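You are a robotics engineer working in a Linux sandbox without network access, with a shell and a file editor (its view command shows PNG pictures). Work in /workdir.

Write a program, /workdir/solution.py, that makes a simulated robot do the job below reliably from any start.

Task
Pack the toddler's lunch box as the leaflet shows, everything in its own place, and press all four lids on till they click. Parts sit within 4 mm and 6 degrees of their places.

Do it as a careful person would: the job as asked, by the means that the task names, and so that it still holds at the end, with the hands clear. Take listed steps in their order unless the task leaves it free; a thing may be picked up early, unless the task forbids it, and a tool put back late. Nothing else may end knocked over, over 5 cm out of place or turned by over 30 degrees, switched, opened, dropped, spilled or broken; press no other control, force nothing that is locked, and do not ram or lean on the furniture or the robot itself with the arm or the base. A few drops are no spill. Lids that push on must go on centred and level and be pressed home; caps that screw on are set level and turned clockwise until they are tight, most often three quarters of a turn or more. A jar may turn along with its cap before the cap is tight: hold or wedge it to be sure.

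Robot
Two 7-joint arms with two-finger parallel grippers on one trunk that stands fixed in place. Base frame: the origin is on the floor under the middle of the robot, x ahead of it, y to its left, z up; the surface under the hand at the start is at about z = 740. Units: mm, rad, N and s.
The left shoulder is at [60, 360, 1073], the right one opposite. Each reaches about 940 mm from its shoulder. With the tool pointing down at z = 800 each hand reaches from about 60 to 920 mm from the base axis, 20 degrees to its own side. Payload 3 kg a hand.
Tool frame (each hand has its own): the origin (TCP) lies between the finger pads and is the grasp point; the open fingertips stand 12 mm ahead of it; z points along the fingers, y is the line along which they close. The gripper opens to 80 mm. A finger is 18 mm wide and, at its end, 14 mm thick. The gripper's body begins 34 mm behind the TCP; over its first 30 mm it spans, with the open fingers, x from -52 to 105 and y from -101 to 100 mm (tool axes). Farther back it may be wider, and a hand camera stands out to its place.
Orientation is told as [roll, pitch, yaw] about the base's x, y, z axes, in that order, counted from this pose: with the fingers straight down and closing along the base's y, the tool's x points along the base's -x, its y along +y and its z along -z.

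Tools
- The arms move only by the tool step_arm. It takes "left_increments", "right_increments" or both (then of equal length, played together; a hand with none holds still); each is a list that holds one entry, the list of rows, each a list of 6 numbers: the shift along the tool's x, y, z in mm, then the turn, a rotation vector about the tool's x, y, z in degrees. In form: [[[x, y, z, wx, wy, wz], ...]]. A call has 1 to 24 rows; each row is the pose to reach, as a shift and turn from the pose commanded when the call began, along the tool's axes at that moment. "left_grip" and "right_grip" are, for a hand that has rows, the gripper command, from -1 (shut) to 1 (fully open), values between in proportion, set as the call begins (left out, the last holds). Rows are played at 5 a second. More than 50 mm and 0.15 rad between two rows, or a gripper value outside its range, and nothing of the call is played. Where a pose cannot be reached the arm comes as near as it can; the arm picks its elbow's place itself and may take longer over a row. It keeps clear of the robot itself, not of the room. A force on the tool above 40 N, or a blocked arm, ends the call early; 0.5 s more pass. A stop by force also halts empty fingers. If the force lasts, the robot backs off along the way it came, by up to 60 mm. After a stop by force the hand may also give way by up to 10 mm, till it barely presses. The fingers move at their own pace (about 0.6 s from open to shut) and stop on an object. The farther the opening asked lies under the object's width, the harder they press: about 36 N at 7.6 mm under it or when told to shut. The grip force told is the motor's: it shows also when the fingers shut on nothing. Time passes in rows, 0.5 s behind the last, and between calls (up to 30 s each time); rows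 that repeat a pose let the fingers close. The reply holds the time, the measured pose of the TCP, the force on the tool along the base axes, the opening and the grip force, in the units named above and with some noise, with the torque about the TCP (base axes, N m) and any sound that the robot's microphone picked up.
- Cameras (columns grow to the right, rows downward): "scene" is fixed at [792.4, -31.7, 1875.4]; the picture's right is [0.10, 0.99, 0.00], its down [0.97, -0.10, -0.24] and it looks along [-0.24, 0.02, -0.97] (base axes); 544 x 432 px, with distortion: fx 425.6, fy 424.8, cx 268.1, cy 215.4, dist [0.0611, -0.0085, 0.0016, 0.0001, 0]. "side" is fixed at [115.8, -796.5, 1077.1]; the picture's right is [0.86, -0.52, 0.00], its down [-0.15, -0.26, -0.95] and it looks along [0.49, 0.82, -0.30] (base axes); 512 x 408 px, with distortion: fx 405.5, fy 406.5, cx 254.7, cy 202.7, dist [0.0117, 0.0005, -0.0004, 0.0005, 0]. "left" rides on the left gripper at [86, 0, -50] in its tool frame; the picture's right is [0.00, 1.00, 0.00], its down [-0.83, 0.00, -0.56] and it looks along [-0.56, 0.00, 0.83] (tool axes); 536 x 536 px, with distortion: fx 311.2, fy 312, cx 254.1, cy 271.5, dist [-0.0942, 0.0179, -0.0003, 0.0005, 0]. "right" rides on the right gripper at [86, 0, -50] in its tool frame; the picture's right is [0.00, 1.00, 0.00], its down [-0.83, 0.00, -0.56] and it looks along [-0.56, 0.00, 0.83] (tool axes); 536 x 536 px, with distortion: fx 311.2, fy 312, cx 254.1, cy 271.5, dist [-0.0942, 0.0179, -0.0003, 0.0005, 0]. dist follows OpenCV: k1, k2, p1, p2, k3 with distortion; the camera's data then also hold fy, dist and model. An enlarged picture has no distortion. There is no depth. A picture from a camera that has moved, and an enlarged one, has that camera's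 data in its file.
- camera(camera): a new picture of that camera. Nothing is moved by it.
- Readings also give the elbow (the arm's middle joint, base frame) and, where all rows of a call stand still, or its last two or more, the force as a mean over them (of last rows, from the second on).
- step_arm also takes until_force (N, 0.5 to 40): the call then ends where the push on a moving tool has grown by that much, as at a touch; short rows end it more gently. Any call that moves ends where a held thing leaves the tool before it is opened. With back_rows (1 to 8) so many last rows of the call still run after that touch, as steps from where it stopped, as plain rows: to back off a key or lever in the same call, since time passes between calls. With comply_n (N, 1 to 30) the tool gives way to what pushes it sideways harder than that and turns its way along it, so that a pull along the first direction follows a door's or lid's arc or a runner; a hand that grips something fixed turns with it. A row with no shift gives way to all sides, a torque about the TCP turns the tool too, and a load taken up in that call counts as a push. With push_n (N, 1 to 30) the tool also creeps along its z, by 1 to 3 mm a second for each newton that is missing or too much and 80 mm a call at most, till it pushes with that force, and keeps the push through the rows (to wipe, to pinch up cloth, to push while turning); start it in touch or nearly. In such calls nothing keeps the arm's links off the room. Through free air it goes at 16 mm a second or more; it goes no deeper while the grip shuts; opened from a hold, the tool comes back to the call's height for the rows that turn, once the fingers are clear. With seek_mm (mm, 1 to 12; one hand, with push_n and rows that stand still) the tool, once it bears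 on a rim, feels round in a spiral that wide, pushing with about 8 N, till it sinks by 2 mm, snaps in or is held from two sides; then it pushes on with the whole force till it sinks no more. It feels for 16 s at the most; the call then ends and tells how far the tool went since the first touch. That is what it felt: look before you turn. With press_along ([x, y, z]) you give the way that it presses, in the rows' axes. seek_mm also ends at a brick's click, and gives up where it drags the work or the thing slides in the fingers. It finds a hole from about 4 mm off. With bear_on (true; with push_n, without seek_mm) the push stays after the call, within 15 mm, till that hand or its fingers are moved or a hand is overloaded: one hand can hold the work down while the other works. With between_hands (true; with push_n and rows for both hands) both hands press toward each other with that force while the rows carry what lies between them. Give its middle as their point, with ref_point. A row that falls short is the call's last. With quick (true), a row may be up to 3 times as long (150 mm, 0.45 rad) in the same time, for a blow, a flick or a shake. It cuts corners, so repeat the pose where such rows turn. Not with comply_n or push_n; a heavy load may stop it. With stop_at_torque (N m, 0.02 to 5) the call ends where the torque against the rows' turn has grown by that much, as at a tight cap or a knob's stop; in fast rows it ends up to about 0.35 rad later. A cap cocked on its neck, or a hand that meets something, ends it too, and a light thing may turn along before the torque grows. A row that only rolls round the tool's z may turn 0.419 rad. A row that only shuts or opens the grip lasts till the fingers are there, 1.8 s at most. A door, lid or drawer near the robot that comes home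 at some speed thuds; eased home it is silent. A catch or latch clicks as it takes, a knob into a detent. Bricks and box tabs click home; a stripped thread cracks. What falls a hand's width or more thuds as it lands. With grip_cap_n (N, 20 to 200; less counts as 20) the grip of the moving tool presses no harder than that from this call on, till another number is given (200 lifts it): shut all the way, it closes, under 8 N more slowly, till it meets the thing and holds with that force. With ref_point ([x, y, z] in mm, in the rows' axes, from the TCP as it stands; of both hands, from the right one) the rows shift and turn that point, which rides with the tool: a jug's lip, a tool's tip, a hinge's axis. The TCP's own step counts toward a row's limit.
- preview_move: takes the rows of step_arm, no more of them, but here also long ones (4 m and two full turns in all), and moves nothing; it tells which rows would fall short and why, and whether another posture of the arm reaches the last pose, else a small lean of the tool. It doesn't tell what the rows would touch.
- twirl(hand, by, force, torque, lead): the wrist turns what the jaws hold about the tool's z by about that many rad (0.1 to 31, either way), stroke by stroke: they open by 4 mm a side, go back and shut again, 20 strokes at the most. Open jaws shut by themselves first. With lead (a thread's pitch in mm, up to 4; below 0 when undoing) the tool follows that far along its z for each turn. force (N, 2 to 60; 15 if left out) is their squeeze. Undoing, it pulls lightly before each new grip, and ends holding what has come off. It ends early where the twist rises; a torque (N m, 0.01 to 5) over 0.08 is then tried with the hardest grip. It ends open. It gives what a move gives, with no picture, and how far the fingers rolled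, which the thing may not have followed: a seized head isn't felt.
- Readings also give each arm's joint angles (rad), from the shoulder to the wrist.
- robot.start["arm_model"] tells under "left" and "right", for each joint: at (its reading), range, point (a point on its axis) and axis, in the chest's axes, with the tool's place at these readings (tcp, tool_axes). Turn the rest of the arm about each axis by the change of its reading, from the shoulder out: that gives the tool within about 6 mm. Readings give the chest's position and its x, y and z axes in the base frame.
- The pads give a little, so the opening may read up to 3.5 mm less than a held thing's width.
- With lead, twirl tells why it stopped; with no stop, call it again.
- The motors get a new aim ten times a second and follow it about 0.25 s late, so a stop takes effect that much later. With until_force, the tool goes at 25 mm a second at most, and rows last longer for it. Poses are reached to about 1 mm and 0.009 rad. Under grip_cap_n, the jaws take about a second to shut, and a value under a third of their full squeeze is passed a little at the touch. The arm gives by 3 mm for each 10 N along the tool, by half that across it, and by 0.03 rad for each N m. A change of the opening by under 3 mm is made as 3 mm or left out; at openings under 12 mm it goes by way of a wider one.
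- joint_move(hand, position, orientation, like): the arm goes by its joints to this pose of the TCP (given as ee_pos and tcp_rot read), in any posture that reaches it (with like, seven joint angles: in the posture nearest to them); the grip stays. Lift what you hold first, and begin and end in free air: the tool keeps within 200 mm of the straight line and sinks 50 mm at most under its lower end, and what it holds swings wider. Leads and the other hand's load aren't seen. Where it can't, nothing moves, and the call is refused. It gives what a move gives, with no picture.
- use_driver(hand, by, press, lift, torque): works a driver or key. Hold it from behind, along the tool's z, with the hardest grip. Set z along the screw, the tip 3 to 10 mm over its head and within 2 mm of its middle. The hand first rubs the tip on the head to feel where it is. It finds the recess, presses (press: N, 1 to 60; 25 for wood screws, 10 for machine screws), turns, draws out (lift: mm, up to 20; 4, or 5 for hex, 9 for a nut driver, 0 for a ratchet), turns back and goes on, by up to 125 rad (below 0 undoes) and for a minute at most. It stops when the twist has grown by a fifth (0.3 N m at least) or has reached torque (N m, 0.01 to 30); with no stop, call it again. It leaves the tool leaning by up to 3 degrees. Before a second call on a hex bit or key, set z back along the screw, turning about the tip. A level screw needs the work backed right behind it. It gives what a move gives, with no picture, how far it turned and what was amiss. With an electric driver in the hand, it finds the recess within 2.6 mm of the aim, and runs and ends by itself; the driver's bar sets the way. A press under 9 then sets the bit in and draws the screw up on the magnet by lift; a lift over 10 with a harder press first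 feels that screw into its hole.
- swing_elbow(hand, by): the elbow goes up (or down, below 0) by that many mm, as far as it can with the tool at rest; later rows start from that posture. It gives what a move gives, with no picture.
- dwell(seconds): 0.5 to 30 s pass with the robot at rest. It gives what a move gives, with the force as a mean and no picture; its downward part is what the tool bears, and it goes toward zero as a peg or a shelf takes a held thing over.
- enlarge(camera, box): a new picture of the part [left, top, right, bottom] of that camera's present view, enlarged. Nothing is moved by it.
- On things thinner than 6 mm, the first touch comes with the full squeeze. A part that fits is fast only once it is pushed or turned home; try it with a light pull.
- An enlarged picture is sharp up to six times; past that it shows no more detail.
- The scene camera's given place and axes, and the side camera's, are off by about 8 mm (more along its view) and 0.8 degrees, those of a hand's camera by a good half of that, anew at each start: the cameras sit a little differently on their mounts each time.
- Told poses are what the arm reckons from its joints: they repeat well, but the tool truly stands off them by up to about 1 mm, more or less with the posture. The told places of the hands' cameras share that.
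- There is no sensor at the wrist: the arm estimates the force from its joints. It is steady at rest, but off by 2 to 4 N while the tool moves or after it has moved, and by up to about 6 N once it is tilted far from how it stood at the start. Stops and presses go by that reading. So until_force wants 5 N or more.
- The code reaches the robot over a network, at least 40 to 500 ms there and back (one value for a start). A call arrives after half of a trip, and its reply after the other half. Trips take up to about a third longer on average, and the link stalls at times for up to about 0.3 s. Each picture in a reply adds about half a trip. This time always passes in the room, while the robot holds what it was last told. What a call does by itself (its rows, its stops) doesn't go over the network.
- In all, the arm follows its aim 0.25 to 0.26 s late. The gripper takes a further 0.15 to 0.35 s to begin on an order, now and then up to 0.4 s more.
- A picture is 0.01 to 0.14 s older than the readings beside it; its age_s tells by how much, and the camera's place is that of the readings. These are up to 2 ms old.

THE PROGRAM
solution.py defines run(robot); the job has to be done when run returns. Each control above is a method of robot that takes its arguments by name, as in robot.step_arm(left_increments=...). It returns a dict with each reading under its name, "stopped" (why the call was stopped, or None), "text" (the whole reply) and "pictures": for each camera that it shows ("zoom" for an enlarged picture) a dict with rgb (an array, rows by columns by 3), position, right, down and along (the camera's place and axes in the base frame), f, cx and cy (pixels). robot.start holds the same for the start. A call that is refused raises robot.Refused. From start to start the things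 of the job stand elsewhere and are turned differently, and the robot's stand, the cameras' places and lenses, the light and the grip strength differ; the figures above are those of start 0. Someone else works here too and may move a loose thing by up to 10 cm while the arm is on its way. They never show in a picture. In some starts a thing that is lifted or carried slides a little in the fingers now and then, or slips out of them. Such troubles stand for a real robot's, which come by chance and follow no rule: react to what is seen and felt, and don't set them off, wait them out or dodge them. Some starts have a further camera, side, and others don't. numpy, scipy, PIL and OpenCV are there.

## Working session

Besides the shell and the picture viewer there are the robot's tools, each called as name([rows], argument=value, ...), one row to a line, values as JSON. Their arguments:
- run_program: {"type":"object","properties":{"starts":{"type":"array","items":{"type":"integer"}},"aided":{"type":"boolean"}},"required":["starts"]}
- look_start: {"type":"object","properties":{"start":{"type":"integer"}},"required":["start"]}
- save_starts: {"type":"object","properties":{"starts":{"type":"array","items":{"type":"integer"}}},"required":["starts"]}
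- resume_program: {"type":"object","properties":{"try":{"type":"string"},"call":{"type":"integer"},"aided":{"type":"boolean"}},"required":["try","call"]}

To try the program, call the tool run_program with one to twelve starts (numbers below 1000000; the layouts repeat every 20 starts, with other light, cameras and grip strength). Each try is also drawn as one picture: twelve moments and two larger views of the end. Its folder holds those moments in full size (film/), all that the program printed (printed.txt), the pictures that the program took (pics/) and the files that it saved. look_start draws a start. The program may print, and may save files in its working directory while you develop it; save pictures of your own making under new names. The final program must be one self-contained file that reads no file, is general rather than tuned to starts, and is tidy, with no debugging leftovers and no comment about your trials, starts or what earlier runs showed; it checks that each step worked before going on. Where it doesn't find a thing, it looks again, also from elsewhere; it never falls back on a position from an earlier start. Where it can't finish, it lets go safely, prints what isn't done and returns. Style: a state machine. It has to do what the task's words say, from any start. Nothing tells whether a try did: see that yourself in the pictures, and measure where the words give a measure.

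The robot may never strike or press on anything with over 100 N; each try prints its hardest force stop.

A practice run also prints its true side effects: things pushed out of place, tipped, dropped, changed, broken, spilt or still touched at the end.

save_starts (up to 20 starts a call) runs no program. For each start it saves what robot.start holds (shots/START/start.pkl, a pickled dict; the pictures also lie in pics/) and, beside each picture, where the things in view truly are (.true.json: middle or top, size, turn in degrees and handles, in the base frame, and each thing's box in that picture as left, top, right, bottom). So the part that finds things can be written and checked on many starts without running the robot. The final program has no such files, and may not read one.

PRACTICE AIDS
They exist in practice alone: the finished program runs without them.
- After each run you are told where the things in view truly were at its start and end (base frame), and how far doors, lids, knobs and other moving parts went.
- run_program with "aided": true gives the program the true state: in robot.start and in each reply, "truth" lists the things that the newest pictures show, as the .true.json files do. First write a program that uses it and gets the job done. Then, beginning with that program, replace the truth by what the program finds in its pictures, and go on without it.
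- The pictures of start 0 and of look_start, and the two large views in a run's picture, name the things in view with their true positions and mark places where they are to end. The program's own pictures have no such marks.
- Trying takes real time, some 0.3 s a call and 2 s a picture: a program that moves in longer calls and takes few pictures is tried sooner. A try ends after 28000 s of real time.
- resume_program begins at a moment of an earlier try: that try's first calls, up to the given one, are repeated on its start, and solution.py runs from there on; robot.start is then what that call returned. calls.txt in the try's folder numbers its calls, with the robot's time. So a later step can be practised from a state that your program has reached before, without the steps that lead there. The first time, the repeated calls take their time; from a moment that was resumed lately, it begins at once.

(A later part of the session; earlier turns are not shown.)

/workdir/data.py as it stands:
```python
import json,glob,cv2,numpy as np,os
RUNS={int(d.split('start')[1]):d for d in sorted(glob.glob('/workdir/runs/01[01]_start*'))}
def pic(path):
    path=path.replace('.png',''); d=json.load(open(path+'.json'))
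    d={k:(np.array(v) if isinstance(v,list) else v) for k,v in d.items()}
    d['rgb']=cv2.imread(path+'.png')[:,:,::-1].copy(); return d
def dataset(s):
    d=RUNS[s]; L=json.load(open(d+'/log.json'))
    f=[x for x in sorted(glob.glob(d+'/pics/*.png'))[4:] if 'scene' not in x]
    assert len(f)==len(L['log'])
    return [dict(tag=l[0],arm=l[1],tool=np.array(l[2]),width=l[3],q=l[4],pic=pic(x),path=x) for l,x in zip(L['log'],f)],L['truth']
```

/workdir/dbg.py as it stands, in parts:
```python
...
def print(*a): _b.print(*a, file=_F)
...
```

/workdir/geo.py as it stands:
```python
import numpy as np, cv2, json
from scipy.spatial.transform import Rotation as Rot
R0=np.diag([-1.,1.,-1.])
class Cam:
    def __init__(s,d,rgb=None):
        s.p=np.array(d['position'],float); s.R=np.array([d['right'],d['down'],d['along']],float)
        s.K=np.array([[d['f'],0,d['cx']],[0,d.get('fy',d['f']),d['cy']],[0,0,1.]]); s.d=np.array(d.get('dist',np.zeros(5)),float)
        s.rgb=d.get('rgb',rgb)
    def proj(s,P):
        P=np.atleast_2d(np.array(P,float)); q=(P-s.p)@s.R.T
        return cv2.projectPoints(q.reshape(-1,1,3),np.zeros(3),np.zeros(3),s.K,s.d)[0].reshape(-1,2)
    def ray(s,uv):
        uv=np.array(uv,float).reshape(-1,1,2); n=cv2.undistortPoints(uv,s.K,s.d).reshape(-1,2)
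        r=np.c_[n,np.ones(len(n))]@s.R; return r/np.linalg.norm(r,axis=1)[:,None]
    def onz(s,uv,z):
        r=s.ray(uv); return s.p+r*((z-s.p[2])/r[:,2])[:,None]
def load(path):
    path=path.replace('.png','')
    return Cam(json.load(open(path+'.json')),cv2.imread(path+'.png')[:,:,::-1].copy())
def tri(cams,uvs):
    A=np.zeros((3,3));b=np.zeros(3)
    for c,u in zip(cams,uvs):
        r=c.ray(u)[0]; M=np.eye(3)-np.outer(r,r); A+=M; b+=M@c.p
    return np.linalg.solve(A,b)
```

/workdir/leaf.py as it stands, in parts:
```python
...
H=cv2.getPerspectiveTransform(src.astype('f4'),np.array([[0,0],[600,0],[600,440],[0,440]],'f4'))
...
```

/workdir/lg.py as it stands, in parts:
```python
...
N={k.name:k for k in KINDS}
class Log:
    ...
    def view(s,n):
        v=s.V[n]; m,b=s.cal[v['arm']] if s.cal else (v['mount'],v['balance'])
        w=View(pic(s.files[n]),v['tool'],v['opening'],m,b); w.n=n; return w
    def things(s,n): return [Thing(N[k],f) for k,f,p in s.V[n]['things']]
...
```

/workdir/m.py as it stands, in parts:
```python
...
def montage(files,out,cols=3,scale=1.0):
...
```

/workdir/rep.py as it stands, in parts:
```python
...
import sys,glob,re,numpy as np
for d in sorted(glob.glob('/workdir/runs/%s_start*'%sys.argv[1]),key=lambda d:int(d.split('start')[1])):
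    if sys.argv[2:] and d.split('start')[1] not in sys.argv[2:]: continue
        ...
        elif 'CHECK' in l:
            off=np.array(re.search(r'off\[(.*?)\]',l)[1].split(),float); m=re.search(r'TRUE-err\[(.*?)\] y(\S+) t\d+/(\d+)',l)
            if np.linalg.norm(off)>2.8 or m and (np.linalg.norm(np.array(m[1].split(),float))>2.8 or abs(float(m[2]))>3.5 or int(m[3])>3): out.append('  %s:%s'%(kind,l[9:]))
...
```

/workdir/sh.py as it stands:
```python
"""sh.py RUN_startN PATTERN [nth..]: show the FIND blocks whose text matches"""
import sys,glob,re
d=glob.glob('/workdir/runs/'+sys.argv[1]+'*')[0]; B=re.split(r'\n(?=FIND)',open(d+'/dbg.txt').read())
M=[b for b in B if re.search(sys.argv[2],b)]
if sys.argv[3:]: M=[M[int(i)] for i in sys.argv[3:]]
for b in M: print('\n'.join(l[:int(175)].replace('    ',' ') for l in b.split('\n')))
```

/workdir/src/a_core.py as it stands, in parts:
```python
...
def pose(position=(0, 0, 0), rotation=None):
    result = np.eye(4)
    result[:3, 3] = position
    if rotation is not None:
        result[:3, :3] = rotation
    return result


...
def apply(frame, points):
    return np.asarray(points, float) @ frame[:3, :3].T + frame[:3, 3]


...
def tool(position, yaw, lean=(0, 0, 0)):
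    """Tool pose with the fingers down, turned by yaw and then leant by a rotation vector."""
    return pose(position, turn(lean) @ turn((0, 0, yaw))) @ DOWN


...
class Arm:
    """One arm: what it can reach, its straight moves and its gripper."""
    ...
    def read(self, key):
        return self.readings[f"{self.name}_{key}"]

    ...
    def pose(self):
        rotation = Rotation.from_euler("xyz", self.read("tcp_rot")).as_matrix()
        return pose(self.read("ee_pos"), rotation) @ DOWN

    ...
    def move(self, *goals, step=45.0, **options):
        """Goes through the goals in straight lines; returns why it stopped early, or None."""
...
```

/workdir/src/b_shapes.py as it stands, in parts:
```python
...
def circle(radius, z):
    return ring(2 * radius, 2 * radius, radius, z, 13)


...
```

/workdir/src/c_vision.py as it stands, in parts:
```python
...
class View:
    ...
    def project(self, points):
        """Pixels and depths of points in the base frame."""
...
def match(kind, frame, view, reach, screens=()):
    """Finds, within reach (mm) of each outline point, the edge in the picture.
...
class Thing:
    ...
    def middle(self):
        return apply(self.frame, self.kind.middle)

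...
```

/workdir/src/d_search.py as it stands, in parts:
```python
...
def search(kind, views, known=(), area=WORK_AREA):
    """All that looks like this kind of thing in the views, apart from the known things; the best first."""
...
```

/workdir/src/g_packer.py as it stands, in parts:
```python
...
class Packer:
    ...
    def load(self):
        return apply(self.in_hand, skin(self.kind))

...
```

resume_program(try="015_start47", call=263, aided=true)

```text
start 47: the program ran to its end; ended at 484 s after 10 calls; force stops 0; side effects: rice cake is still touched; picture: runs/017_start47/film.png
truly, at the start (base frame, mm): lunch box middle [702.0, 32.0, 768.0], turned -87.0 degrees; long divider middle [844.0, 327.0, 764.0], turned -88.0 degrees; short divider middle [772.0, 325.0, 764.0], turned -88.0 degrees; short divider middle [808.0, 326.0, 764.0], turned -88.0 degrees; purple snack pot middle [549.0, -348.0, 759.0], turned -64.0 degrees; green snack pot middle [641.0, -328.0, 759.0], turned -177.0 degrees; orange snack pot middle [650.0, -140.0, 759.0], turned 4.0 degrees; sandwich square middle [518.0, 327.0, 751.0], turned -157.0 degrees; rice cake middle [611.0, 262.0, 758.0], turned -9.0 degrees; sandwich square middle [564.0, 513.0, 751.0], turned -101.0 degrees; rice cake middle [792.0, 491.0, 748.0], turned -72.0 degrees; mini muffin middle [933.0, 300.0, 760.0], turned -94.0 degrees; ice pack middle [853.0, 29.0, 763.0], turned -114.0 degrees; chunky spoon middle [545.0, 108.0, 748.0], turned 119.0 degrees; chunky fork middle [519.0, -43.0, 748.0], turned 108.0 degrees; snack pot lid middle [537.0, -147.0, 745.0], turned 97.0 degrees
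truly, at the end (base frame, mm): lunch box middle [703.0, 32.0, 768.0], turned -87.0 degrees; long divider middle [685.0, 45.0, 762.0], turned -87.0 degrees; short divider middle [686.0, 11.0, 762.0], turned 3.0 degrees; short divider middle [683.0, 80.0, 762.0], turned 3.0 degrees; green snack pot middle [718.0, 48.0, 763.0], turned -144.0 degrees; orange snack pot middle [720.0, -21.0, 763.0], turned 22.0 degrees; sandwich square middle [518.0, 327.0, 751.0], turned -157.0 degrees; rice cake middle [611.0, 262.0, 758.0], turned -9.0 degrees; sandwich square middle [564.0, 513.0, 751.0], turned -101.0 degrees; rice cake middle [794.0, 489.0, 796.0], turned -75.0 degrees; mini muffin middle [652.0, 44.0, 764.0], turned 59.0 degrees; ice pack middle [853.0, 29.0, 763.0], turned -114.0 degrees; chunky spoon middle [545.0, 108.0, 748.0], turned 119.0 degrees; chunky fork middle [519.0, -43.0, 748.0], turned 108.0 degrees; snack pot lid middle [714.0, 116.0, 782.0], turned 115.0 degrees; snack pot lid middle [720.0, -21.0, 782.0], turned -41.0 degrees
start t473.6 z757.0 w43.2/28.0 stopped in row 3 (left hand): the held thing left the tool; the commanded pose is now the measured one
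clock: 473.6
left_ee_pos: [790.5, 492.1, 757.0]
left_tcp_rot: [0.002, 0.0, -0.52]
left_ft_force: [0.1, -1.5, 0.3]
left_mean force: [0.14, -1.49, 0.28]
left_moment: [0.04, -0.06, -0.1]
left_grip_width: 43.2
left_grip_force: 28.0
left_joint angles: [-0.016, 1.058, -0.227, 1.264, 0.262, 0.846, -0.824]
left_elbow: [373.9, 383.9, 1158.0]
right_ee_pos: [381.2, -439.5, 1061.9]
right_tcp_rot: [-0.003, 0.002, 0.002]
right_ft_force: [0.8, -0.4, -1.0]
right_mean force: [0.78, -0.41, -0.97]
right_moment: [0.11, 0.3, -0.12]
right_grip_width: 79.9
right_grip_force: 0.0
right_joint angles: [-0.215, -0.688, -0.026, 2.728, -0.023, 1.101, -0.225]
right_elbow: [-74.2, -333.1, 1370.0]
left joints allow a turn about the tool's z of: [3.142, -3.142]
chest position: [0.0, 0.2, 1072.9]
chest axes: [[1.0, 0.0, 0.0], [0.0, 1.0, 0.0], [0.0, 0.0, 1.0]]
stopped in row 3 (left hand): the held thing left the tool; the commanded pose is now the measured one
    t474.7 z757.1 w44.6/1.3 
    t475.8 z757.1 w44.6/1.1 
    t476.8 z757.1 w44.6/1.2 
    t477.9 z757.1 w44.6/1.2 
lift t479.5 z805.5 w44.6/1.1 
    t480.6 z805.2 w44.5/1.5 
    t481.6 z805.2 w44.6/0.8 
    t482.7 z805.2 w44.6/1.7 
    t483.8 z805.2 w44.6/1.2 
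[{'name': 'rice cake', 'centre': [611.0, 262.0, 758.0], 'size': [50.0, 50.0, 16.0], 'yaw': -9.0, 'tilt': 0, 'foot_top_z': [750.0, 766.0]}, {'name': 'rice cake', 'centre': [794.0, 489.0, 796.0], 'size': [50.0, 50.0, 16.0], 'yaw': -75.0, 'tilt': 0, 'foot_top_z': [788.0, 804.0]}]
```

```bash
cd /workdir; python sh.py 015_start44 'pot lid: ' | head -24;  python sh.py 015_start44 'joint' | head -30; python sh.py 015_start46 'rice cake: ' | head -12; grep -h "left the tool" runs/01[1-5]*/dbg.txt | wc -l
```

```text
FIND pot lid #188 t412 cpu34
  plan right c0 at[ 503.3 -409.5  746.2] pick t0 c0 o76 l0.0 g(0,p0) place z793 fall0 
 relocate pot lid v190 s0.95 n187 d[ 0.   0.9 -0.6] a0.7 
 close_in pot lid v192 s0.94 n188 d[-0.4 -0.2  0.2] a0.1 
 grasp #195 w55.8/25.6
  #197 r [ 545.  -279.8  822.8] F[ 0.9 -0.7  1.2] w50.2/0.0 row 6 (right hand): the held thing left the tool; the commanded  
pot lid: the right hand was stopped on its way: stopped in row 6 (right hand): the held thing left the tool; the commanded pose is now the measured one
RECOVER pot lid #197 t431 cpu34
FIND fork #417 t876 cpu47
  plan left c63 at[502.  -35.3 747.6] pick t6 c14 o35 l0.3 g(-34,p0) place z809 fall47 
 relocate fork v419 s0.83 n83 d[-0.2  0.3  0.2] a0.4 err[-2.3 -0.1 -0.2] y-0.3 t0/0
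 close_in fork v421 s0.82 n77 d[ 0.  -0.   0.2] a0.3 err[-2.2 -0.1 -0.1] y-0.1 t0/0
 grasp #424 w17.9/19.5
  #426 l [670.9 -17.6 825.2] F[-0.1 -2.1 -0.6] w17.8/19.7  ['left hand out of reach, approached as far as the arm can: row 7 (row 7: joint 1 at its end (1 is at the shoulde
fork: the left hand was stopped on its way: out of reach
RECOVER fork #426 t895 cpu48
  #427 l [670.9 -17.6 825.5] F[ 0.  -2.1 -0.7] w17.8/19.7  ['left hand out of reach, approached as far as the arm can: row 3 (row 3: joint 1 at its end (1 is at the shoulde
fork: the left hand was stopped on its way: out of reach
RECOVER fork #427 t896 cpu48
  #428 l [670.9 -17.7 825.5] F[ 0.  -2.  -0.6] w17.8/19.8  ['left hand out of reach, approached as far as the arm can: row 3 (row 3: joint 1 at its end (1 is at the shoulde
fork: the left hand was stopped on its way: out of reach
RECOVER fork #428 t898 cpu48
Not done: fork, spoon, ice pack, box lid
END #428 t898 cpu48

FIND rice cake #341 t722 cpu47
  plan left c39 at[564.4 285.4 758.2] pick t0 c0 o69 l0.0 g(0,p0) place z798 fall37 
 relocate rice cake v343 s0.94 n169 d[ 0.5 -0.3 -0.3] a3.5 err[ 0.9  0.1 -0.1] y0.0 t0/0
 close_in rice cake v345 s0.82 n169 d[0.  0.4 0.1] a0.2 err[1.  0.5 0. ] y0.0 t0/0
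  #350 l [565.4 285.5 767. ] F[-1.  -3.4  3.4] w40.7/8.4 row 3 (left hand): the held thing left the tool; the commanded p 
 grasp #350 w40.7/8.4
rice cake: it slipped out of the fingers
RECOVER rice cake #351 t741 cpu48
FIND rice cake #353 t745 cpu48
  plan left c76 at[854.9  78.3 747.8] pick t16 c17 o69 l1.7 g(2,p16) place z797 fall35 
 relocate rice cake v356 s0.90 n168 d[-0.8 -0.9  0.1] a1.5 err[ 1.1 -0.6 -0.1] y0.0 t0/0
 close_in rice cake v358 s0.92 n169 d[0.1 0.2 0.2] a0.1 err[ 1.3 -0.4  0.1] y0.0 t0/0
39
```

```bash
cd /workdir; python sh.py 015_start45 'short divider: ' | head -60; python sh.py 015_start43 'short divider: ' | head -30
```

```text
FIND short divider #51 t120 cpu27
  plan left c2 at[731.5 221.2 764. ] pick t0 c1 o23 l0.0 g(-19,p0) place z776 fall0 
 relocate short divider v53 s0.98 n82 d[-1.2 -0.6  0. ] a0.1 err[0.3 0.6 0. ] y-0.3 t0/0
 close_in short divider v55 s0.99 n81 d[-0.1  0.4  0.1] a0.2 err[0.2 0.9 0.1] y-0.4 t0/0
 grasp #58 w3.1/34.3
 load_in_hand short divider v61 s0.76 n65 d[-0.6  0.6  0.2] a0.1 err[-1.6  0.3  2.6] y0.0 t0/3
 load_in_hand short divider v61 s0.94 n67 d[-1.7  0.6  1.6] a5.7 err[-2.7  0.4  3.9] y0.0 t6/3
 follow_box lunch box v61 s0.96 n125 d[0.4 0.2 0.2] a0.0 err[0.3 1.2 0.1] y0.4 t0/0
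  #65 l [610.7 -21.2 779.1] F[-0.8  0.1  1.5] w3.1/34.0 row 4 (left hand): the force on the tool changed by as much as w 
short divider: it does not go down into its place
RECOVER short divider #65 t144 cpu28
 load_in_hand short divider v68 s0.95 n66 d[-0.5 -0.4 -0.2] a0.0 err[-3.3 -0.   3.7] y0.3 t0/3
 load_in_hand short divider v68 s0.95 n66 d[-0.4 -0.4 -0.5] a0.1 err[-3.2 -0.   3.4] y0.3 t0/3
 follow_box lunch box v68 s1.00 n130 d[2.3 0.6 0.2] a0.2 err[-0.4  0.8  0. ] y0.2 t0/0
  #71 l [613.6 -20.5 779.3] F[-1.5 -0.5  2.1] w3.1/34.1 row 13 (left hand): the force on the tool changed by as much as  
short divider: it does not go down into its place
RECOVER short divider #71 t153 cpu28
 load_in_hand short divider v74 s0.95 n67 d[ 0.1 -0.   0. ] a0.0 err[-2.9 -0.   3.7] y0.3 t0/2
 load_in_hand short divider v74 s0.94 n67 d[ 0.  -0.   0.2] a0.2 err[-3.  -0.   3.8] y0.3 t0/2
 follow_box lunch box v74 s0.98 n131 d[3.6 0.  0.3] a0.2 err[0.2 0.9 0.1] y0.3 t0/0
  #78 l [617.5 -19.2 778.2] F[0.5 0.5 0.1] w3.1/33.8 row 5 (left hand): the force on the tool changed by as much as w 
short divider: it does not go down into its place
RECOVER short divider #78 t164 cpu28
Not done: short divider, short divider, orange pot, green pot, purple pot, pot lid, pot lid, pot lid, muffin, rice cake, sandwich, rice cake, sandwich, fork, spoon, ice pack, 
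END #78 t164 cpu28

FIND short divider #51 t137 cpu28
  plan left c2 at[773.7 216.7 764.1] pick t0 c1 o23 l0.0 g(-19,p0) place z776 fall0 
 relocate short divider v53 s0.99 n81 d[-0.7  1.  -0. ] a0.1 err[ 1.  -0.3  0. ] y0.1 t0/0
 close_in short divider v55 s1.00 n81 d[-0.2  0.   0.1] a0.0 err[ 0.8 -0.3  0.1] y0.1 t0/0
 grasp #58 w3.2/40.4
 load_in_hand short divider v61 s0.96 n55 d[-0.3 -1.   0.2] a0.0 err[ 0.  -1.3  0.7] y0.0 t0/0
 load_in_hand short divider v61 s0.92 n58 d[-3.1 -1.1  4.1] a2.4 err[-2.8 -1.4  4.6] y0.0 t2/0
 follow_box lunch box v61 s0.74 n141 d[ 1.7 -0.   0.2] a0.7 err[ 1.9 -1.5  0. ] y-0.6 t0/0
  #64 l [609.  -69.9 802.3] F[-0.2  1.6 -0.1] w3.2/41.3 row 9 (left hand): the force on the tool changed by as much as w 
short divider: it does not go down into its place
RECOVER short divider #64 t163 cpu29
 load_in_hand short divider v67 s1.00 n49 d[-0.2  0.1  0.2] a0.0 err[ 0.8 -1.   1. ] y0.2 t0/0
 load_in_hand short divider v67 s0.95 n58 d[-2.8  0.   3.8] a2.4 err[-1.9 -1.   4.7] y0.2 t2/0
 follow_box lunch box v67 s0.80 n140 d[-0.5  0.5 -0.1] a0.3 err[ 0.4 -1.  -0.2] y-0.3 t0/0
  #71 l [610.2 -70.5 776.2] F[-1.9  0.2  0.4] w3.2/40.7 row 6 (left hand): the force on the tool changed by as much as w 
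 lower #71 d[ 1.2 -0.7  0.8] w3.2/40.7
 follow_box lunch box v75 s0.99 n229 d[ 0.7 -0.5  0. ] a0.1 err[ 1.1 -1.5 -0.1] y-0.4 t0/0
 check short divider v75 s0.97 n64 d[ 0.8 -0.2  0. ] a0.1 err[ 0.7 -1.5  0. ] y-0.2 t0/0
 CHECK off[ 0.8 -0.2  0. ] TRUE-err[-1.  0.  0.] y0.0 t0/0
```

```bash
cd /workdir; cat > solution.py <<'EOF'
import numpy as np
from scipy.spatial.transform import Rotation as R
def run(robot):
    def show(tag, r):
        print(tag, 't%.1f' % r['clock'], r['left_ee_pos'], r['left_tcp_rot'], r['left_joint angles'], r['left_elbow'], (r['stopped'] or '')[:260])
        print('    ', [l for l in r['text'].split('\n') if not l.startswith(('left_', 'right_', 'chest', 'clock', 'truth'))])
    r = robot.start; show('start', r)
    rows = [[[0,0,-10*k,0,0,0] for k in (1,2,3,3)]]
    r = robot.step_arm(left_increments=rows); show('up', r)
    for by in (-60, 120):
        try: r = robot.swing_elbow(hand='left', by=by); show('swing %d' % by, r)
        except robot.Refused as e: print(e)
    try:
        r = robot.joint_move(hand='left', position=r['left_ee_pos'], orientation=r['left_tcp_rot'], like=[-0.55, 0.7, 0, 1.6, 0, 0.85, r['left_joint angles'][6]]); show('jm', r)
    except robot.Refused as e: print(e)
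EOF
python -c "
import pickle;s=pickle.load(open('shots/100/start.pkl','rb'));m=s['arm_model']['left']
print(type(m), m.keys() if isinstance(m,dict) else '')
for j in m['joints']: print(j)"
```

```text
<class 'dict'> dict_keys(['at', 'range', 'point', 'axis', 'slides', 'tcp', 'tool_axes'])Traceback (most recent call last):
  File "<string>", line 4, in <module>
    for j in m['joints']: print(j)
             ~^^^^^^^^^^
KeyError: 'joints'
```

resume_program(try="015_start44", call=426)

```text
start 44: the program ran to its end; ended at 900 s after 4 calls; force stops 0; side effects: rice cake broken; lunch fork is still touched; picture: runs/018_start44/film.png
truly, at the start (base frame, mm): lunch box middle [644.0, 8.0, 768.0], turned -94.0 degrees; long divider middle [791.0, 270.0, 764.0], turned -93.0 degrees; short divider middle [719.0, 274.0, 764.0], turned -93.0 degrees; short divider middle [755.0, 272.0, 764.0], turned -93.0 degrees; purple snack pot middle [604.0, -299.0, 759.0], turned 125.0 degrees; green snack pot middle [614.0, -403.0, 759.0], turned -75.0 degrees; orange snack pot middle [573.0, -189.0, 759.0], turned 66.0 degrees; sandwich square middle [497.0, 367.0, 760.0], turned -69.0 degrees; rice cake middle [596.0, 237.0, 758.0], turned -46.0 degrees; sandwich square middle [481.0, 250.0, 756.0], turned -66.0 degrees; rice cake middle [688.0, 456.0, 748.0], turned -180.0 degrees; mini muffin middle [895.0, 303.0, 760.0], turned 145.0 degrees; ice pack middle [830.0, 33.0, 763.0], turned -66.0 degrees; chunky spoon middle [466.0, 90.0, 748.0], turned -95.0 degrees; chunky fork middle [504.0, -35.0, 748.0], turned -82.0 degrees; snack pot lid middle [480.0, -172.0, 745.0], turned 180.0 degrees
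truly, at the end (base frame, mm): lunch box middle [645.0, 9.0, 768.0], turned -94.0 degrees; long divider middle [628.0, 24.0, 762.0], turned -94.0 degrees; short divider middle [626.0, -10.0, 762.0], turned -4.0 degrees; short divider middle [631.0, 59.0, 762.0], turned -4.0 degrees; purple snack pot middle [664.0, 89.0, 763.0], turned 165.0 degrees; green snack pot middle [662.0, 23.0, 763.0], turned -50.0 degrees; orange snack pot middle [656.0, -45.0, 763.0], turned 77.0 degrees; sandwich square middle [600.0, 96.0, 777.0], turned 176.0 degrees; rice cake middle [591.0, -41.0, 752.0], turned -42.0 degrees; sandwich square middle [600.0, 96.0, 755.0], turned -4.0 degrees; rice cake middle [592.0, -42.0, 768.0], turned 173.0 degrees; mini muffin middle [595.0, 28.0, 764.0], turned 141.0 degrees; ice pack middle [830.0, 33.0, 763.0], turned -66.0 degrees; chunky spoon middle [466.0, 90.0, 748.0], turned -95.0 degrees; chunky fork middle [669.0, -52.0, 845.0], turned -92.0 degrees; snack pot lid middle [662.0, 23.0, 781.0], turned 175.0 degrees
start t894.6 [670.9, -17.6, 825.2] [0.019, 0.003, -1.609] [2.857, -1.646, -1.585, 1.398, -1.66, 1.538, -0.494] [386.1, 369.0, 1048.0] 
     ['left hand out of reach, approached as far as the arm can: row 7 (row 7: joint 1 at its end (1 is at the shoulder); short by 37.0 mm and 0.035 rad)', "left joints allow a turn about the tool's z of: [3.142, -2.443]"]
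up t896.2 [670.4, -17.9, 855.6] [0.017, 0.002, -1.609] [2.855, -1.541, -1.627, 1.407, -1.548, 1.515, -0.49] [386.0, 370.0, 1078.0] 
     ["left joints allow a turn about the tool's z of: [3.142, -2.443]"]
swing -60 t897.5 [670.3, -18.0, 855.4] [0.017, 0.003, -1.609] [2.857, -1.67, -1.492, 1.408, -1.7, 1.625, -0.494] [384.9, 369.9, 1048.0] 
     ['left hand out of reach, approached as far as the arm can: row 1']
swing 120 t898.9 [670.3, -17.8, 855.5] [0.017, 0.002, -1.609] [2.857, -1.517, -1.653, 1.407, -1.52, 1.494, -0.49] [386.0, 370.0, 1084.0] 
     ['left hand out of reach, approached as far as the arm can: row 1']
it found no way there; nothing moved
```

```bash
cd /workdir; python -c "
import pickle;s=pickle.load(open('shots/100/start.pkl','rb'));m=s['arm_model']['left']
print(m['range'])"
cat src/a_core.py > solution.py; cat >> solution.py <<'EOF'
def run(robot):
    np.set_printoptions(precision=2, suppress=True, linewidth=200)
    rd = dict(robot.start); arm = Arm(robot, 'left', rd)
    def show(tag): print(tag, arm.pose[:3,3].round(), np.array(arm.read('joint angles')), np.array(arm.read('elbow')).round())
    tour = [tool((max(650 + dx, 310), y, 1080), 0) for dx, y in ((-190, 420), (60, 420), (60, 140), (-190, 140))]
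    for k in range(3):
        for s in tour: arm.move(s)
        show('tour')
        arm.move(tool((600, 0, 900), -1.6)); show('box')
        arm.move(arm.home); show('home')
        arm.move(tool((500, -35, 900), 1.0)); show('near')
        arm.move(arm.home); show('home')
    for like in ([0.25, -0.7, 0, 2.7, 0, 1.1, 0.25], [2.5, 0.6, -2.4, 2.7, 0, 1.1, 0.25], [0.25, -0.7, 0, 2.7, 0, 1.1, 0.25]):
        try:
            r = robot.joint_move(hand='left', position=arm.read('ee_pos'), orientation=arm.read('tcp_rot'), like=like); rd.update(r); show('jm %.0f' % r['clock'])
        except robot.Refused as e: print(e)
EOF
```

```text
[[-2.86234, 2.86234], [-1.72788, 1.72788], [-2.86234, 2.86234], [0.10472, 3.03687], [-2.86234, 2.86234], [-0.57596, 3.12414], [-3.64774, 2.07694]]
```

run_program(starts=[44])

```text
start 44: the program ran to its end; ended at 85 s after 27 calls; force stops 0; side effects: none; picture: runs/019_start44/film.png
truly, at the start (base frame, mm): lunch box middle [644.0, 8.0, 768.0], turned -94.0 degrees; long divider middle [791.0, 270.0, 764.0], turned -93.0 degrees; short divider middle [719.0, 274.0, 764.0], turned -93.0 degrees; short divider middle [755.0, 272.0, 764.0], turned -93.0 degrees; purple snack pot middle [604.0, -299.0, 759.0], turned 125.0 degrees; green snack pot middle [614.0, -403.0, 759.0], turned -75.0 degrees; orange snack pot middle [573.0, -189.0, 759.0], turned 66.0 degrees; sandwich square middle [497.0, 367.0, 760.0], turned -69.0 degrees; rice cake middle [596.0, 237.0, 758.0], turned -46.0 degrees; sandwich square middle [481.0, 250.0, 756.0], turned -66.0 degrees; rice cake middle [688.0, 456.0, 748.0], turned -180.0 degrees; mini muffin middle [895.0, 303.0, 760.0], turned 145.0 degrees; ice pack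 middle [830.0, 33.0, 763.0], turned -66.0 degrees; chunky spoon middle [466.0, 90.0, 748.0], turned -95.0 degrees; chunky fork middle [504.0, -35.0, 748.0], turned -82.0 degrees; snack pot lid middle [480.0, -172.0, 745.0], turned 180.0 degrees
truly, at the end (base frame, mm): lunch box middle [644.0, 8.0, 768.0], turned -94.0 degrees; long divider middle [791.0, 270.0, 764.0], turned -93.0 degrees; short divider middle [719.0, 274.0, 764.0], turned -93.0 degrees; short divider middle [755.0, 272.0, 764.0], turned -93.0 degrees; purple snack pot middle [604.0, -299.0, 759.0], turned 125.0 degrees; green snack pot middle [614.0, -403.0, 759.0], turned -75.0 degrees; orange snack pot middle [573.0, -189.0, 759.0], turned 66.0 degrees; sandwich square middle [497.0, 367.0, 760.0], turned -69.0 degrees; rice cake middle [596.0, 237.0, 758.0], turned -46.0 degrees; sandwich square middle [481.0, 250.0, 756.0], turned -66.0 degrees; rice cake middle [688.0, 456.0, 748.0], turned -180.0 degrees; mini muffin middle [895.0, 303.0, 760.0], turned 145.0 degrees; ice pack middle [830.0, 33.0, 763.0], turned -66.0 degrees; chunky spoon middle [466.0, 90.0, 748.0], turned -95.0 degrees; chunky fork middle [504.0, -35.0, 748.0], turned -82.0 degrees; snack pot lid middle [480.0, -172.0, 745.0], turned 180.0 degrees
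tour [ 460.  140. 1080.] [ 0.43 -0.28  0.07  2.35  0.02  1.07  0.49] [  50.  359. 1399.]
box [600.  -0. 900.] [ 0.48  0.51  0.12  1.82 -0.07  0.82 -0.97] [ 255.  247. 1309.]
home [ 378.  439. 1059.] [-0.04 -0.71 -0.2   2.74 -0.14  1.1  -0.12] [ -85.  371. 1366.]
near [499. -35. 899.] [ 0.34  0.39  0.41  2.06 -0.23  0.74  1.89] [ 228.  266. 1337.]
home [ 380.  440. 1061.] [-0.07 -0.7  -0.17  2.73 -0.12  1.1  -0.14] [ -82.  365. 1367.]
tour [ 460.  140. 1079.] [ 0.39 -0.28  0.11  2.35  0.03  1.06  0.48] [  48.  355. 1399.]
box [599.  -1. 900.] [ 0.43  0.51  0.17  1.82 -0.11  0.83 -0.95] [ 259.  253. 1309.]
home [ 378.  439. 1060.] [-0.1  -0.71 -0.14  2.75 -0.1   1.1  -0.16] [ -84.  357. 1366.]
near [500. -34. 899.] [ 0.28  0.4   0.46  2.05 -0.27  0.75  1.91] [ 233.  272. 1335.]
home [ 381.  441. 1057.] [-0.12 -0.69 -0.12  2.73 -0.08  1.09 -0.18] [ -77.  354. 1369.]
tour [ 460.  140. 1082.] [ 0.33 -0.28  0.16  2.34  0.05  1.08  0.46] [  47.  351. 1399.]
box [600.  -0. 900.] [ 0.36  0.52  0.25  1.82 -0.17  0.82 -0.91] [ 265.  261. 1308.]
home [ 378.  439. 1061.] [-0.16 -0.7  -0.07  2.74 -0.06  1.1  -0.19] [ -81.  343. 1367.]
near [500. -35. 900.] [ 0.21  0.41  0.53  2.05 -0.3   0.75  1.94] [ 238.  278. 1334.]
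home [ 382.  440. 1059.] [-0.17 -0.68 -0.07  2.73 -0.04  1.09 -0.21] [ -75.  342. 1370.]
jm 74 [ 382.  440. 1059.] [ 0.04 -0.71 -0.27  2.73 -0.19  1.11 -0.08] [ -84.  389. 1365.]
jm 80 [ 382.  441. 1059.] [ 2.5   0.73 -2.78  2.73  0.28  1.12 -0.48] [ -45.  245. 1360.]
jm 85 [ 382.  441. 1059.] [ 0.04 -0.71 -0.28  2.73 -0.19  1.1  -0.09] [ -84.  390. 1365.]
```

```bash
cd /workdir; cat > st.py <<'EOF'
"""st.py RUN..: statistics of the checks"""
import sys,glob,re,numpy as np,collections
D=collections.defaultdict(list); H=collections.defaultdict(list)
for run in sys.argv[1:]:
  for d in sorted(glob.glob('/workdir/runs/%s_start*'%run)):
    L=open(d+'/dbg.txt').read().split('\n'); last=None; hand=[]
    for l in L:
        m=re.match(r'\s+check (.*) v\d+ s(\S+) n(\d+)',l)
        if m: last=m
        m=re.match(r'\s+load_in_hand (.*) v(\d+) s(\S+)',l)
        if m:
            if hand and hand[-1][1]==m[2]: hand[-1][2]=max(hand[-1][2],float(m[3]))
            else: hand.append([m[1],m[2],float(m[3])])
        if 'CHECK' in l and last:
            off=np.array(re.search(r'off\[(.*?)\]',l)[1].split(),float); m=re.search(r'TRUE-err\[(.*?)\] y(\S+) t\d+/(\d+)',l)
            t=np.array(m[1].split(),float) if m else np.full(3,np.nan)
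            D[last[1].replace('orange ','').replace('green ','').replace('purple ','')].append((float(last[2]),np.linalg.norm(off[:2]),np.linalg.norm(t[:2]),abs(float(m[2])) if m else np.nan))
    for k,_,s in hand: H[k.replace('orange ','').replace('green ','').replace('purple ','')].append(s)
import warnings; warnings.simplefilter('ignore')
for k,v in D.items():
    v=np.array(v); print('%-14s n%3d score min %.2f med %.2f | off med %.1f max %.1f | true med %.1f top %s yaw max %.1f | hand min %.2f med %.2f'%(k,len(v),v[:,0].min(),np.median(v[:,0]),np.median(v[:,1]),v[:,1].max(),np.nanmedian(v[:,2]),np.sort(np.nan_to_num(v[:,2]))[-3:].round(1),np.nanmax(v[:,3]),min(H[k]),np.median(H[k])))
EOF
python st.py 014 015; cat leaf.py | head -30
```

```text
from geo import *; from m import montage
im=cv2.imread('runs/004_start0/pics/004_zoom.png')
src=(np.array([[1263,598],[682,590],[699,168],[1269,198]],float)-[643,0])/1.2
H=cv2.getPerspectiveTransform(src.astype('f4'),np.array([[0,0],[600,0],[600,440],[0,440]],'f4'))
ref=cv2.warpPerspective(im,H,(600,440)); cv2.imwrite('leafref.png',ref)
sift=cv2.SIFT_create(); 
kr,dr=sift.detectAndCompute(ref,None)
outs=[]
for s in range(20):
    best=None
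    for c in ['scene','side','left','right']:
        im=cv2.resize(cv2.imread(f'shots/{s}/pics/000_{c}.png'),None,fx=3,fy=3,interpolation=cv2.INTER_CUBIC)
        k,d=sift.detectAndCompute(im,None)
        m=[a for a,b in cv2.BFMatcher().knnMatch(dr,d,k=2) if a.distance<.85*b.distance]
        if len(m)<8: continue
        H,inl=cv2.findHomography(np.float32([k[a.trainIdx].pt for a in m]),np.float32([kr[a.queryIdx].pt for a in m]),cv2.RANSAC,4)
        if H is None: continue
        sc=inl.sum()*(2 if c=='scene' else 1)
        if best is None or sc>best[0]: best=(sc,cv2.warpPerspective(im,H,(600,440)),c)
    o=best[1][50:320].copy(); cv2.putText(o,f'{s} {best[2]}',(5,25),0,.8,(0,0,255),2); outs.append(o)
montage(outs,'a.png',4,0.8)Traceback (most recent call last):
  File "/workdir/st.py", line 6, in <module>
    L=open(d+'/dbg.txt').read().split('\n'); last=None; hand=[]
      ~~~~^^^^^^^^^^^^^^
FileNotFoundError: [Errno 2] No such file or directory: '/workdir/runs/014_start40/dbg.txt'
```

View /workdir/runs/015_start41/film.png

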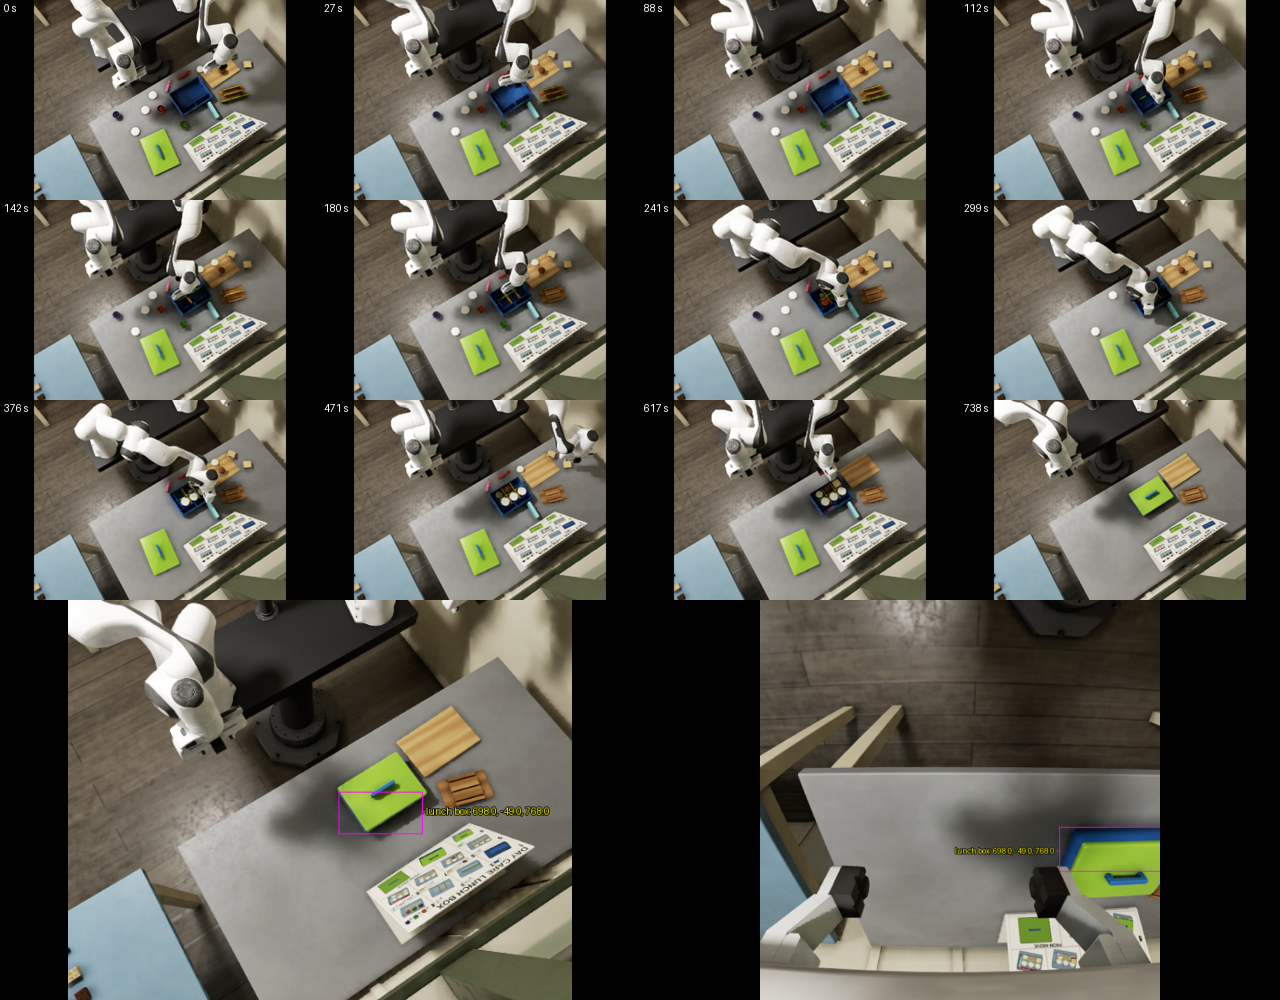

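```bash
cd /workdir; python st.py 015; ls runs/015_start41/pics | tail -5; grep -h "follow_box" runs/015_start4*/dbg.txt | awk '{print $5}' | sort | uniq -c | head -12
```

```text
long divider   n  7 score min 0.77 med 0.97 | off med 0.6 max 0.8 | true med 0.6 top [1.  1.1 1.8] yaw max 1.0 | hand min 0.72 med 0.95
short divider  n 12 score min 0.86 med 0.97 | off med 0.4 max 0.8 | true med 1.0 top [1.1 1.4 1.4] yaw max 0.0 | hand min 0.94 med 0.98
pot            n 18 score min 0.62 med 0.73 | off med 0.7 max 1.3 | true med 0.7 top [1.  1.4 1.6] yaw max 0.0 | hand min 0.82 med 0.90
pot lid        n 17 score min 0.87 med 0.94 | off med 1.1 max 3.7 | true med 0.7 top [0.8 1.6 2.9] yaw max 0.0 | hand min 0.67 med 0.88
muffin         n  5 score min 0.66 med 0.79 | off med 0.5 max 0.8 | true med 0.7 top [0.7 1.  1.2] yaw max 0.0 | hand min 0.62 med 0.88
rice cake      n 10 score min 0.52 med 0.80 | off med 1.0 max 4.3 | true med 1.4 top [1.6 1.8 2.2] yaw max 0.0 | hand min 0.64 med 0.72
sandwich       n 10 score min 0.66 med 0.76 | off med 0.5 max 1.3 | true med 0.7 top [0.9 1.5 1.6] yaw max 1.0 | hand min 0.72 med 0.79
fork           n  4 score min 0.51 med 0.64 | off med 1.2 max 3.1 | true med 1.1 top [0.9 1.3 3.5] yaw max 1.0 | hand min 0.67 med 0.72
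spoon          n  4 score min 0.50 med 0.53 | off med 1.3 max 2.0 | true med 1.4 top [1.3 1.5 1.9] yaw max 1.0 | hand min 0.81 med 0.87
ice pack       n  4 score min 0.55 med 0.67 | off med 0.9 max 1.6 | true med 0.8 top [0.6 1.  1.4] yaw max 1.0 | hand min 0.53 med 0.77
box lid        n  4 score min 1.00 med 1.00 | off med 3.1 max 3.7 | true med nan top [0. 0. 0.] yaw max nan | hand min 0.91 med 0.97
447_right.png
453_right.json
453_right.png
464_right.json
464_right.png
      1 s0.72
      1 s0.74
      1 s0.80
      1 s0.81
      1 s0.86
      2 s0.87
      2 s0.88
      1 s0.90
      1 s0.91
      1 s0.92
      1 s0.93
      7 s0.94
```

```bash
cd /workdir; sed -n '/def draw/,/def boxtruth/p' vt.py | head -20; cat m.py; python sh.py 015_start44 'CHECK off\[-2.6' | tail -14; python - <<'EOF'
from lg import *
ims=[]
for run,kinds in (('015_start41',('fork','spoon','ice pack','box lid')),('015_start46',('fork','spoon','rice cake','green pot'))):
    L=Log(run)
    for k in kinds:
        f=[f for f in L.fits if f[0]=='check' and f[1]==k][0]
        v=L.view(f[5][0]); t=Thing(N[k],f[3]); scr=[x for x in L.things(v.n) if gap(x.frame,t.frame)>8 and x.kind is not LEAFLET and x.kind is not BOARD]
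        im=cv2.resize(v.raw[...,::-1].copy(),None,fx=2,fy=2,interpolation=cv2.INTER_CUBIC)
        e=match(t.kind,t.frame,v,2.0,scr); px=v.project(apply(t.frame,e[:,:3]))[0]
        for p,r in zip(px,e): cv2.circle(im,tuple((p*2+.5).astype(int)),1,(0,255,0) if abs(r[9])<max(1/r[7],1.2) and r[8]>.4 else (0,0,255),-1)
        c=(v.project(t.middle[None])[0][0]*2).astype(int); h=160 if k!='box lid' else 420
        im=cv2.copyMakeBorder(im,h,h,h,h,0)[c[1]:c[1]+2*h,c[0]:c[0]+2*h]; ims.append(cv2.resize(im,(320,320)))
montage(ims,'a.png',4,1)
EOF
```

```text
def draw(view,things,pad=25,size=330,screens=(),reach=2,box=None):
    K=4; pts=[]
    for t in things: pts.append(view.project(apply(t.frame,t.kind.points))[0])
    pts=np.vstack(pts).clip(0,535); c=(pts.min(0)+pts.max(0))/2; h=np.ptp(pts,axis=0).max()/2*1.15+6
    if box is not None: c,h=np.array(box[:2]),box[2]
    k=size/(2*h); M=np.array([[k,0,size/2-k*c[0]],[0,k,size/2-k*c[1]]])
    im=cv2.warpAffine(view.raw[:,:,::-1].copy(),M,(size,size),flags=cv2.INTER_CUBIC)
    for t in things:
        e=match(t.kind,t.frame,view,reach,screens)
        if not len(e): continue
        uv=view.project(apply(t.frame,e[:,:3]))[0]@M[:,:2].T+M[:,2]
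        for u,r in zip(uv,e):
            good=abs(r[9])<max(1/r[7],1.2) and r[8]>.5
            cv2.circle(im,tuple((u*16).round().astype(int)),14,(0,255,0) if good else (255,0,255),-1,cv2.LINE_AA,4)
    cv2.putText(im,' '.join('%.2f'%t.score for t in things),(3,14),0,.5,(0,255,255),1)
    return im
def boxtruth(T):
import sys,cv2,numpy as np
def montage(files,out,cols=3,scale=1.0):
    ims=[cv2.imread(f) if isinstance(f,str) else f for f in files]
    h=max(i.shape[0] for i in ims); w=max(i.shape[1] for i in ims)
    rows=(len(ims)+cols-1)//cols
    M=np.zeros((rows*h,cols*w,3),np.uint8)
    for k,i in enumerate(ims):
        r,c=divmod(k,cols); M[r*h:r*h+i.shape[0],c*w:c*w+i.shape[1]]=i
    if scale!=1: M=cv2.resize(M,None,fx=scale,fy=scale,interpolation=cv2.INTER_AREA if scale<1 else cv2.INTER_CUBIC)
    cv2.imwrite(out,M)
if __name__=='__main__':
    montage(sys.argv[4:],sys.argv[1],int(sys.argv[2]),float(sys.argv[3]))
FIND pot lid #199 t435 cpu34
  plan right c0 at[ 519.3 -351.2  745.7] pick t0 c0 o76 l0.0 g(0,p0) place z793 fall0 
 relocate pot lid v219 s0.94 n187 d[-0.4  0.6 -0. ] a1.8 
 close_in pot lid v221 s0.95 n188 d[-0.1 -0.1  0.2] a0.1 
 grasp #224 w55.7/25.7
 load_in_hand pot lid v227 s0.84 n171 d[-0.6  0.1  0.3] a0.5 
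 load_in_hand pot lid v227 s0.72 n172 d[-0.4  0.2 -3.7] a11.6 
 follow_box lunch box v227 s1.00 n40 d[-0.2 -0.1  0. ] a0.0 err[-0.6 -0.3 -0.1] y-0.2 t0/0
 lower #231 d[-0.2 -0.  -0.4] w55.7/25.3
  #236 r [665.5  91.5 799.9] F[-2.  -0.7  1.1] w0.0/20.3 row 10 (right hand): the force on the tool changed by as much as 
  #237 r [667.1  92.9 798.3] F[-5.5 -2.5 27.2] w0.0/20.8  ['heard: snap']
 follow_box lunch box v240 s1.00 n121 d[0.  0.4 0.1] a0.0 err[-0.6  0.1 -0. ] y-0.2 t0/0
 check pot lid v240 s0.87 n173 d[-2.1 -2.3  0. ] a0.4 
 CHECK off[-2.6 -2.7  0. ] TRUE-
```

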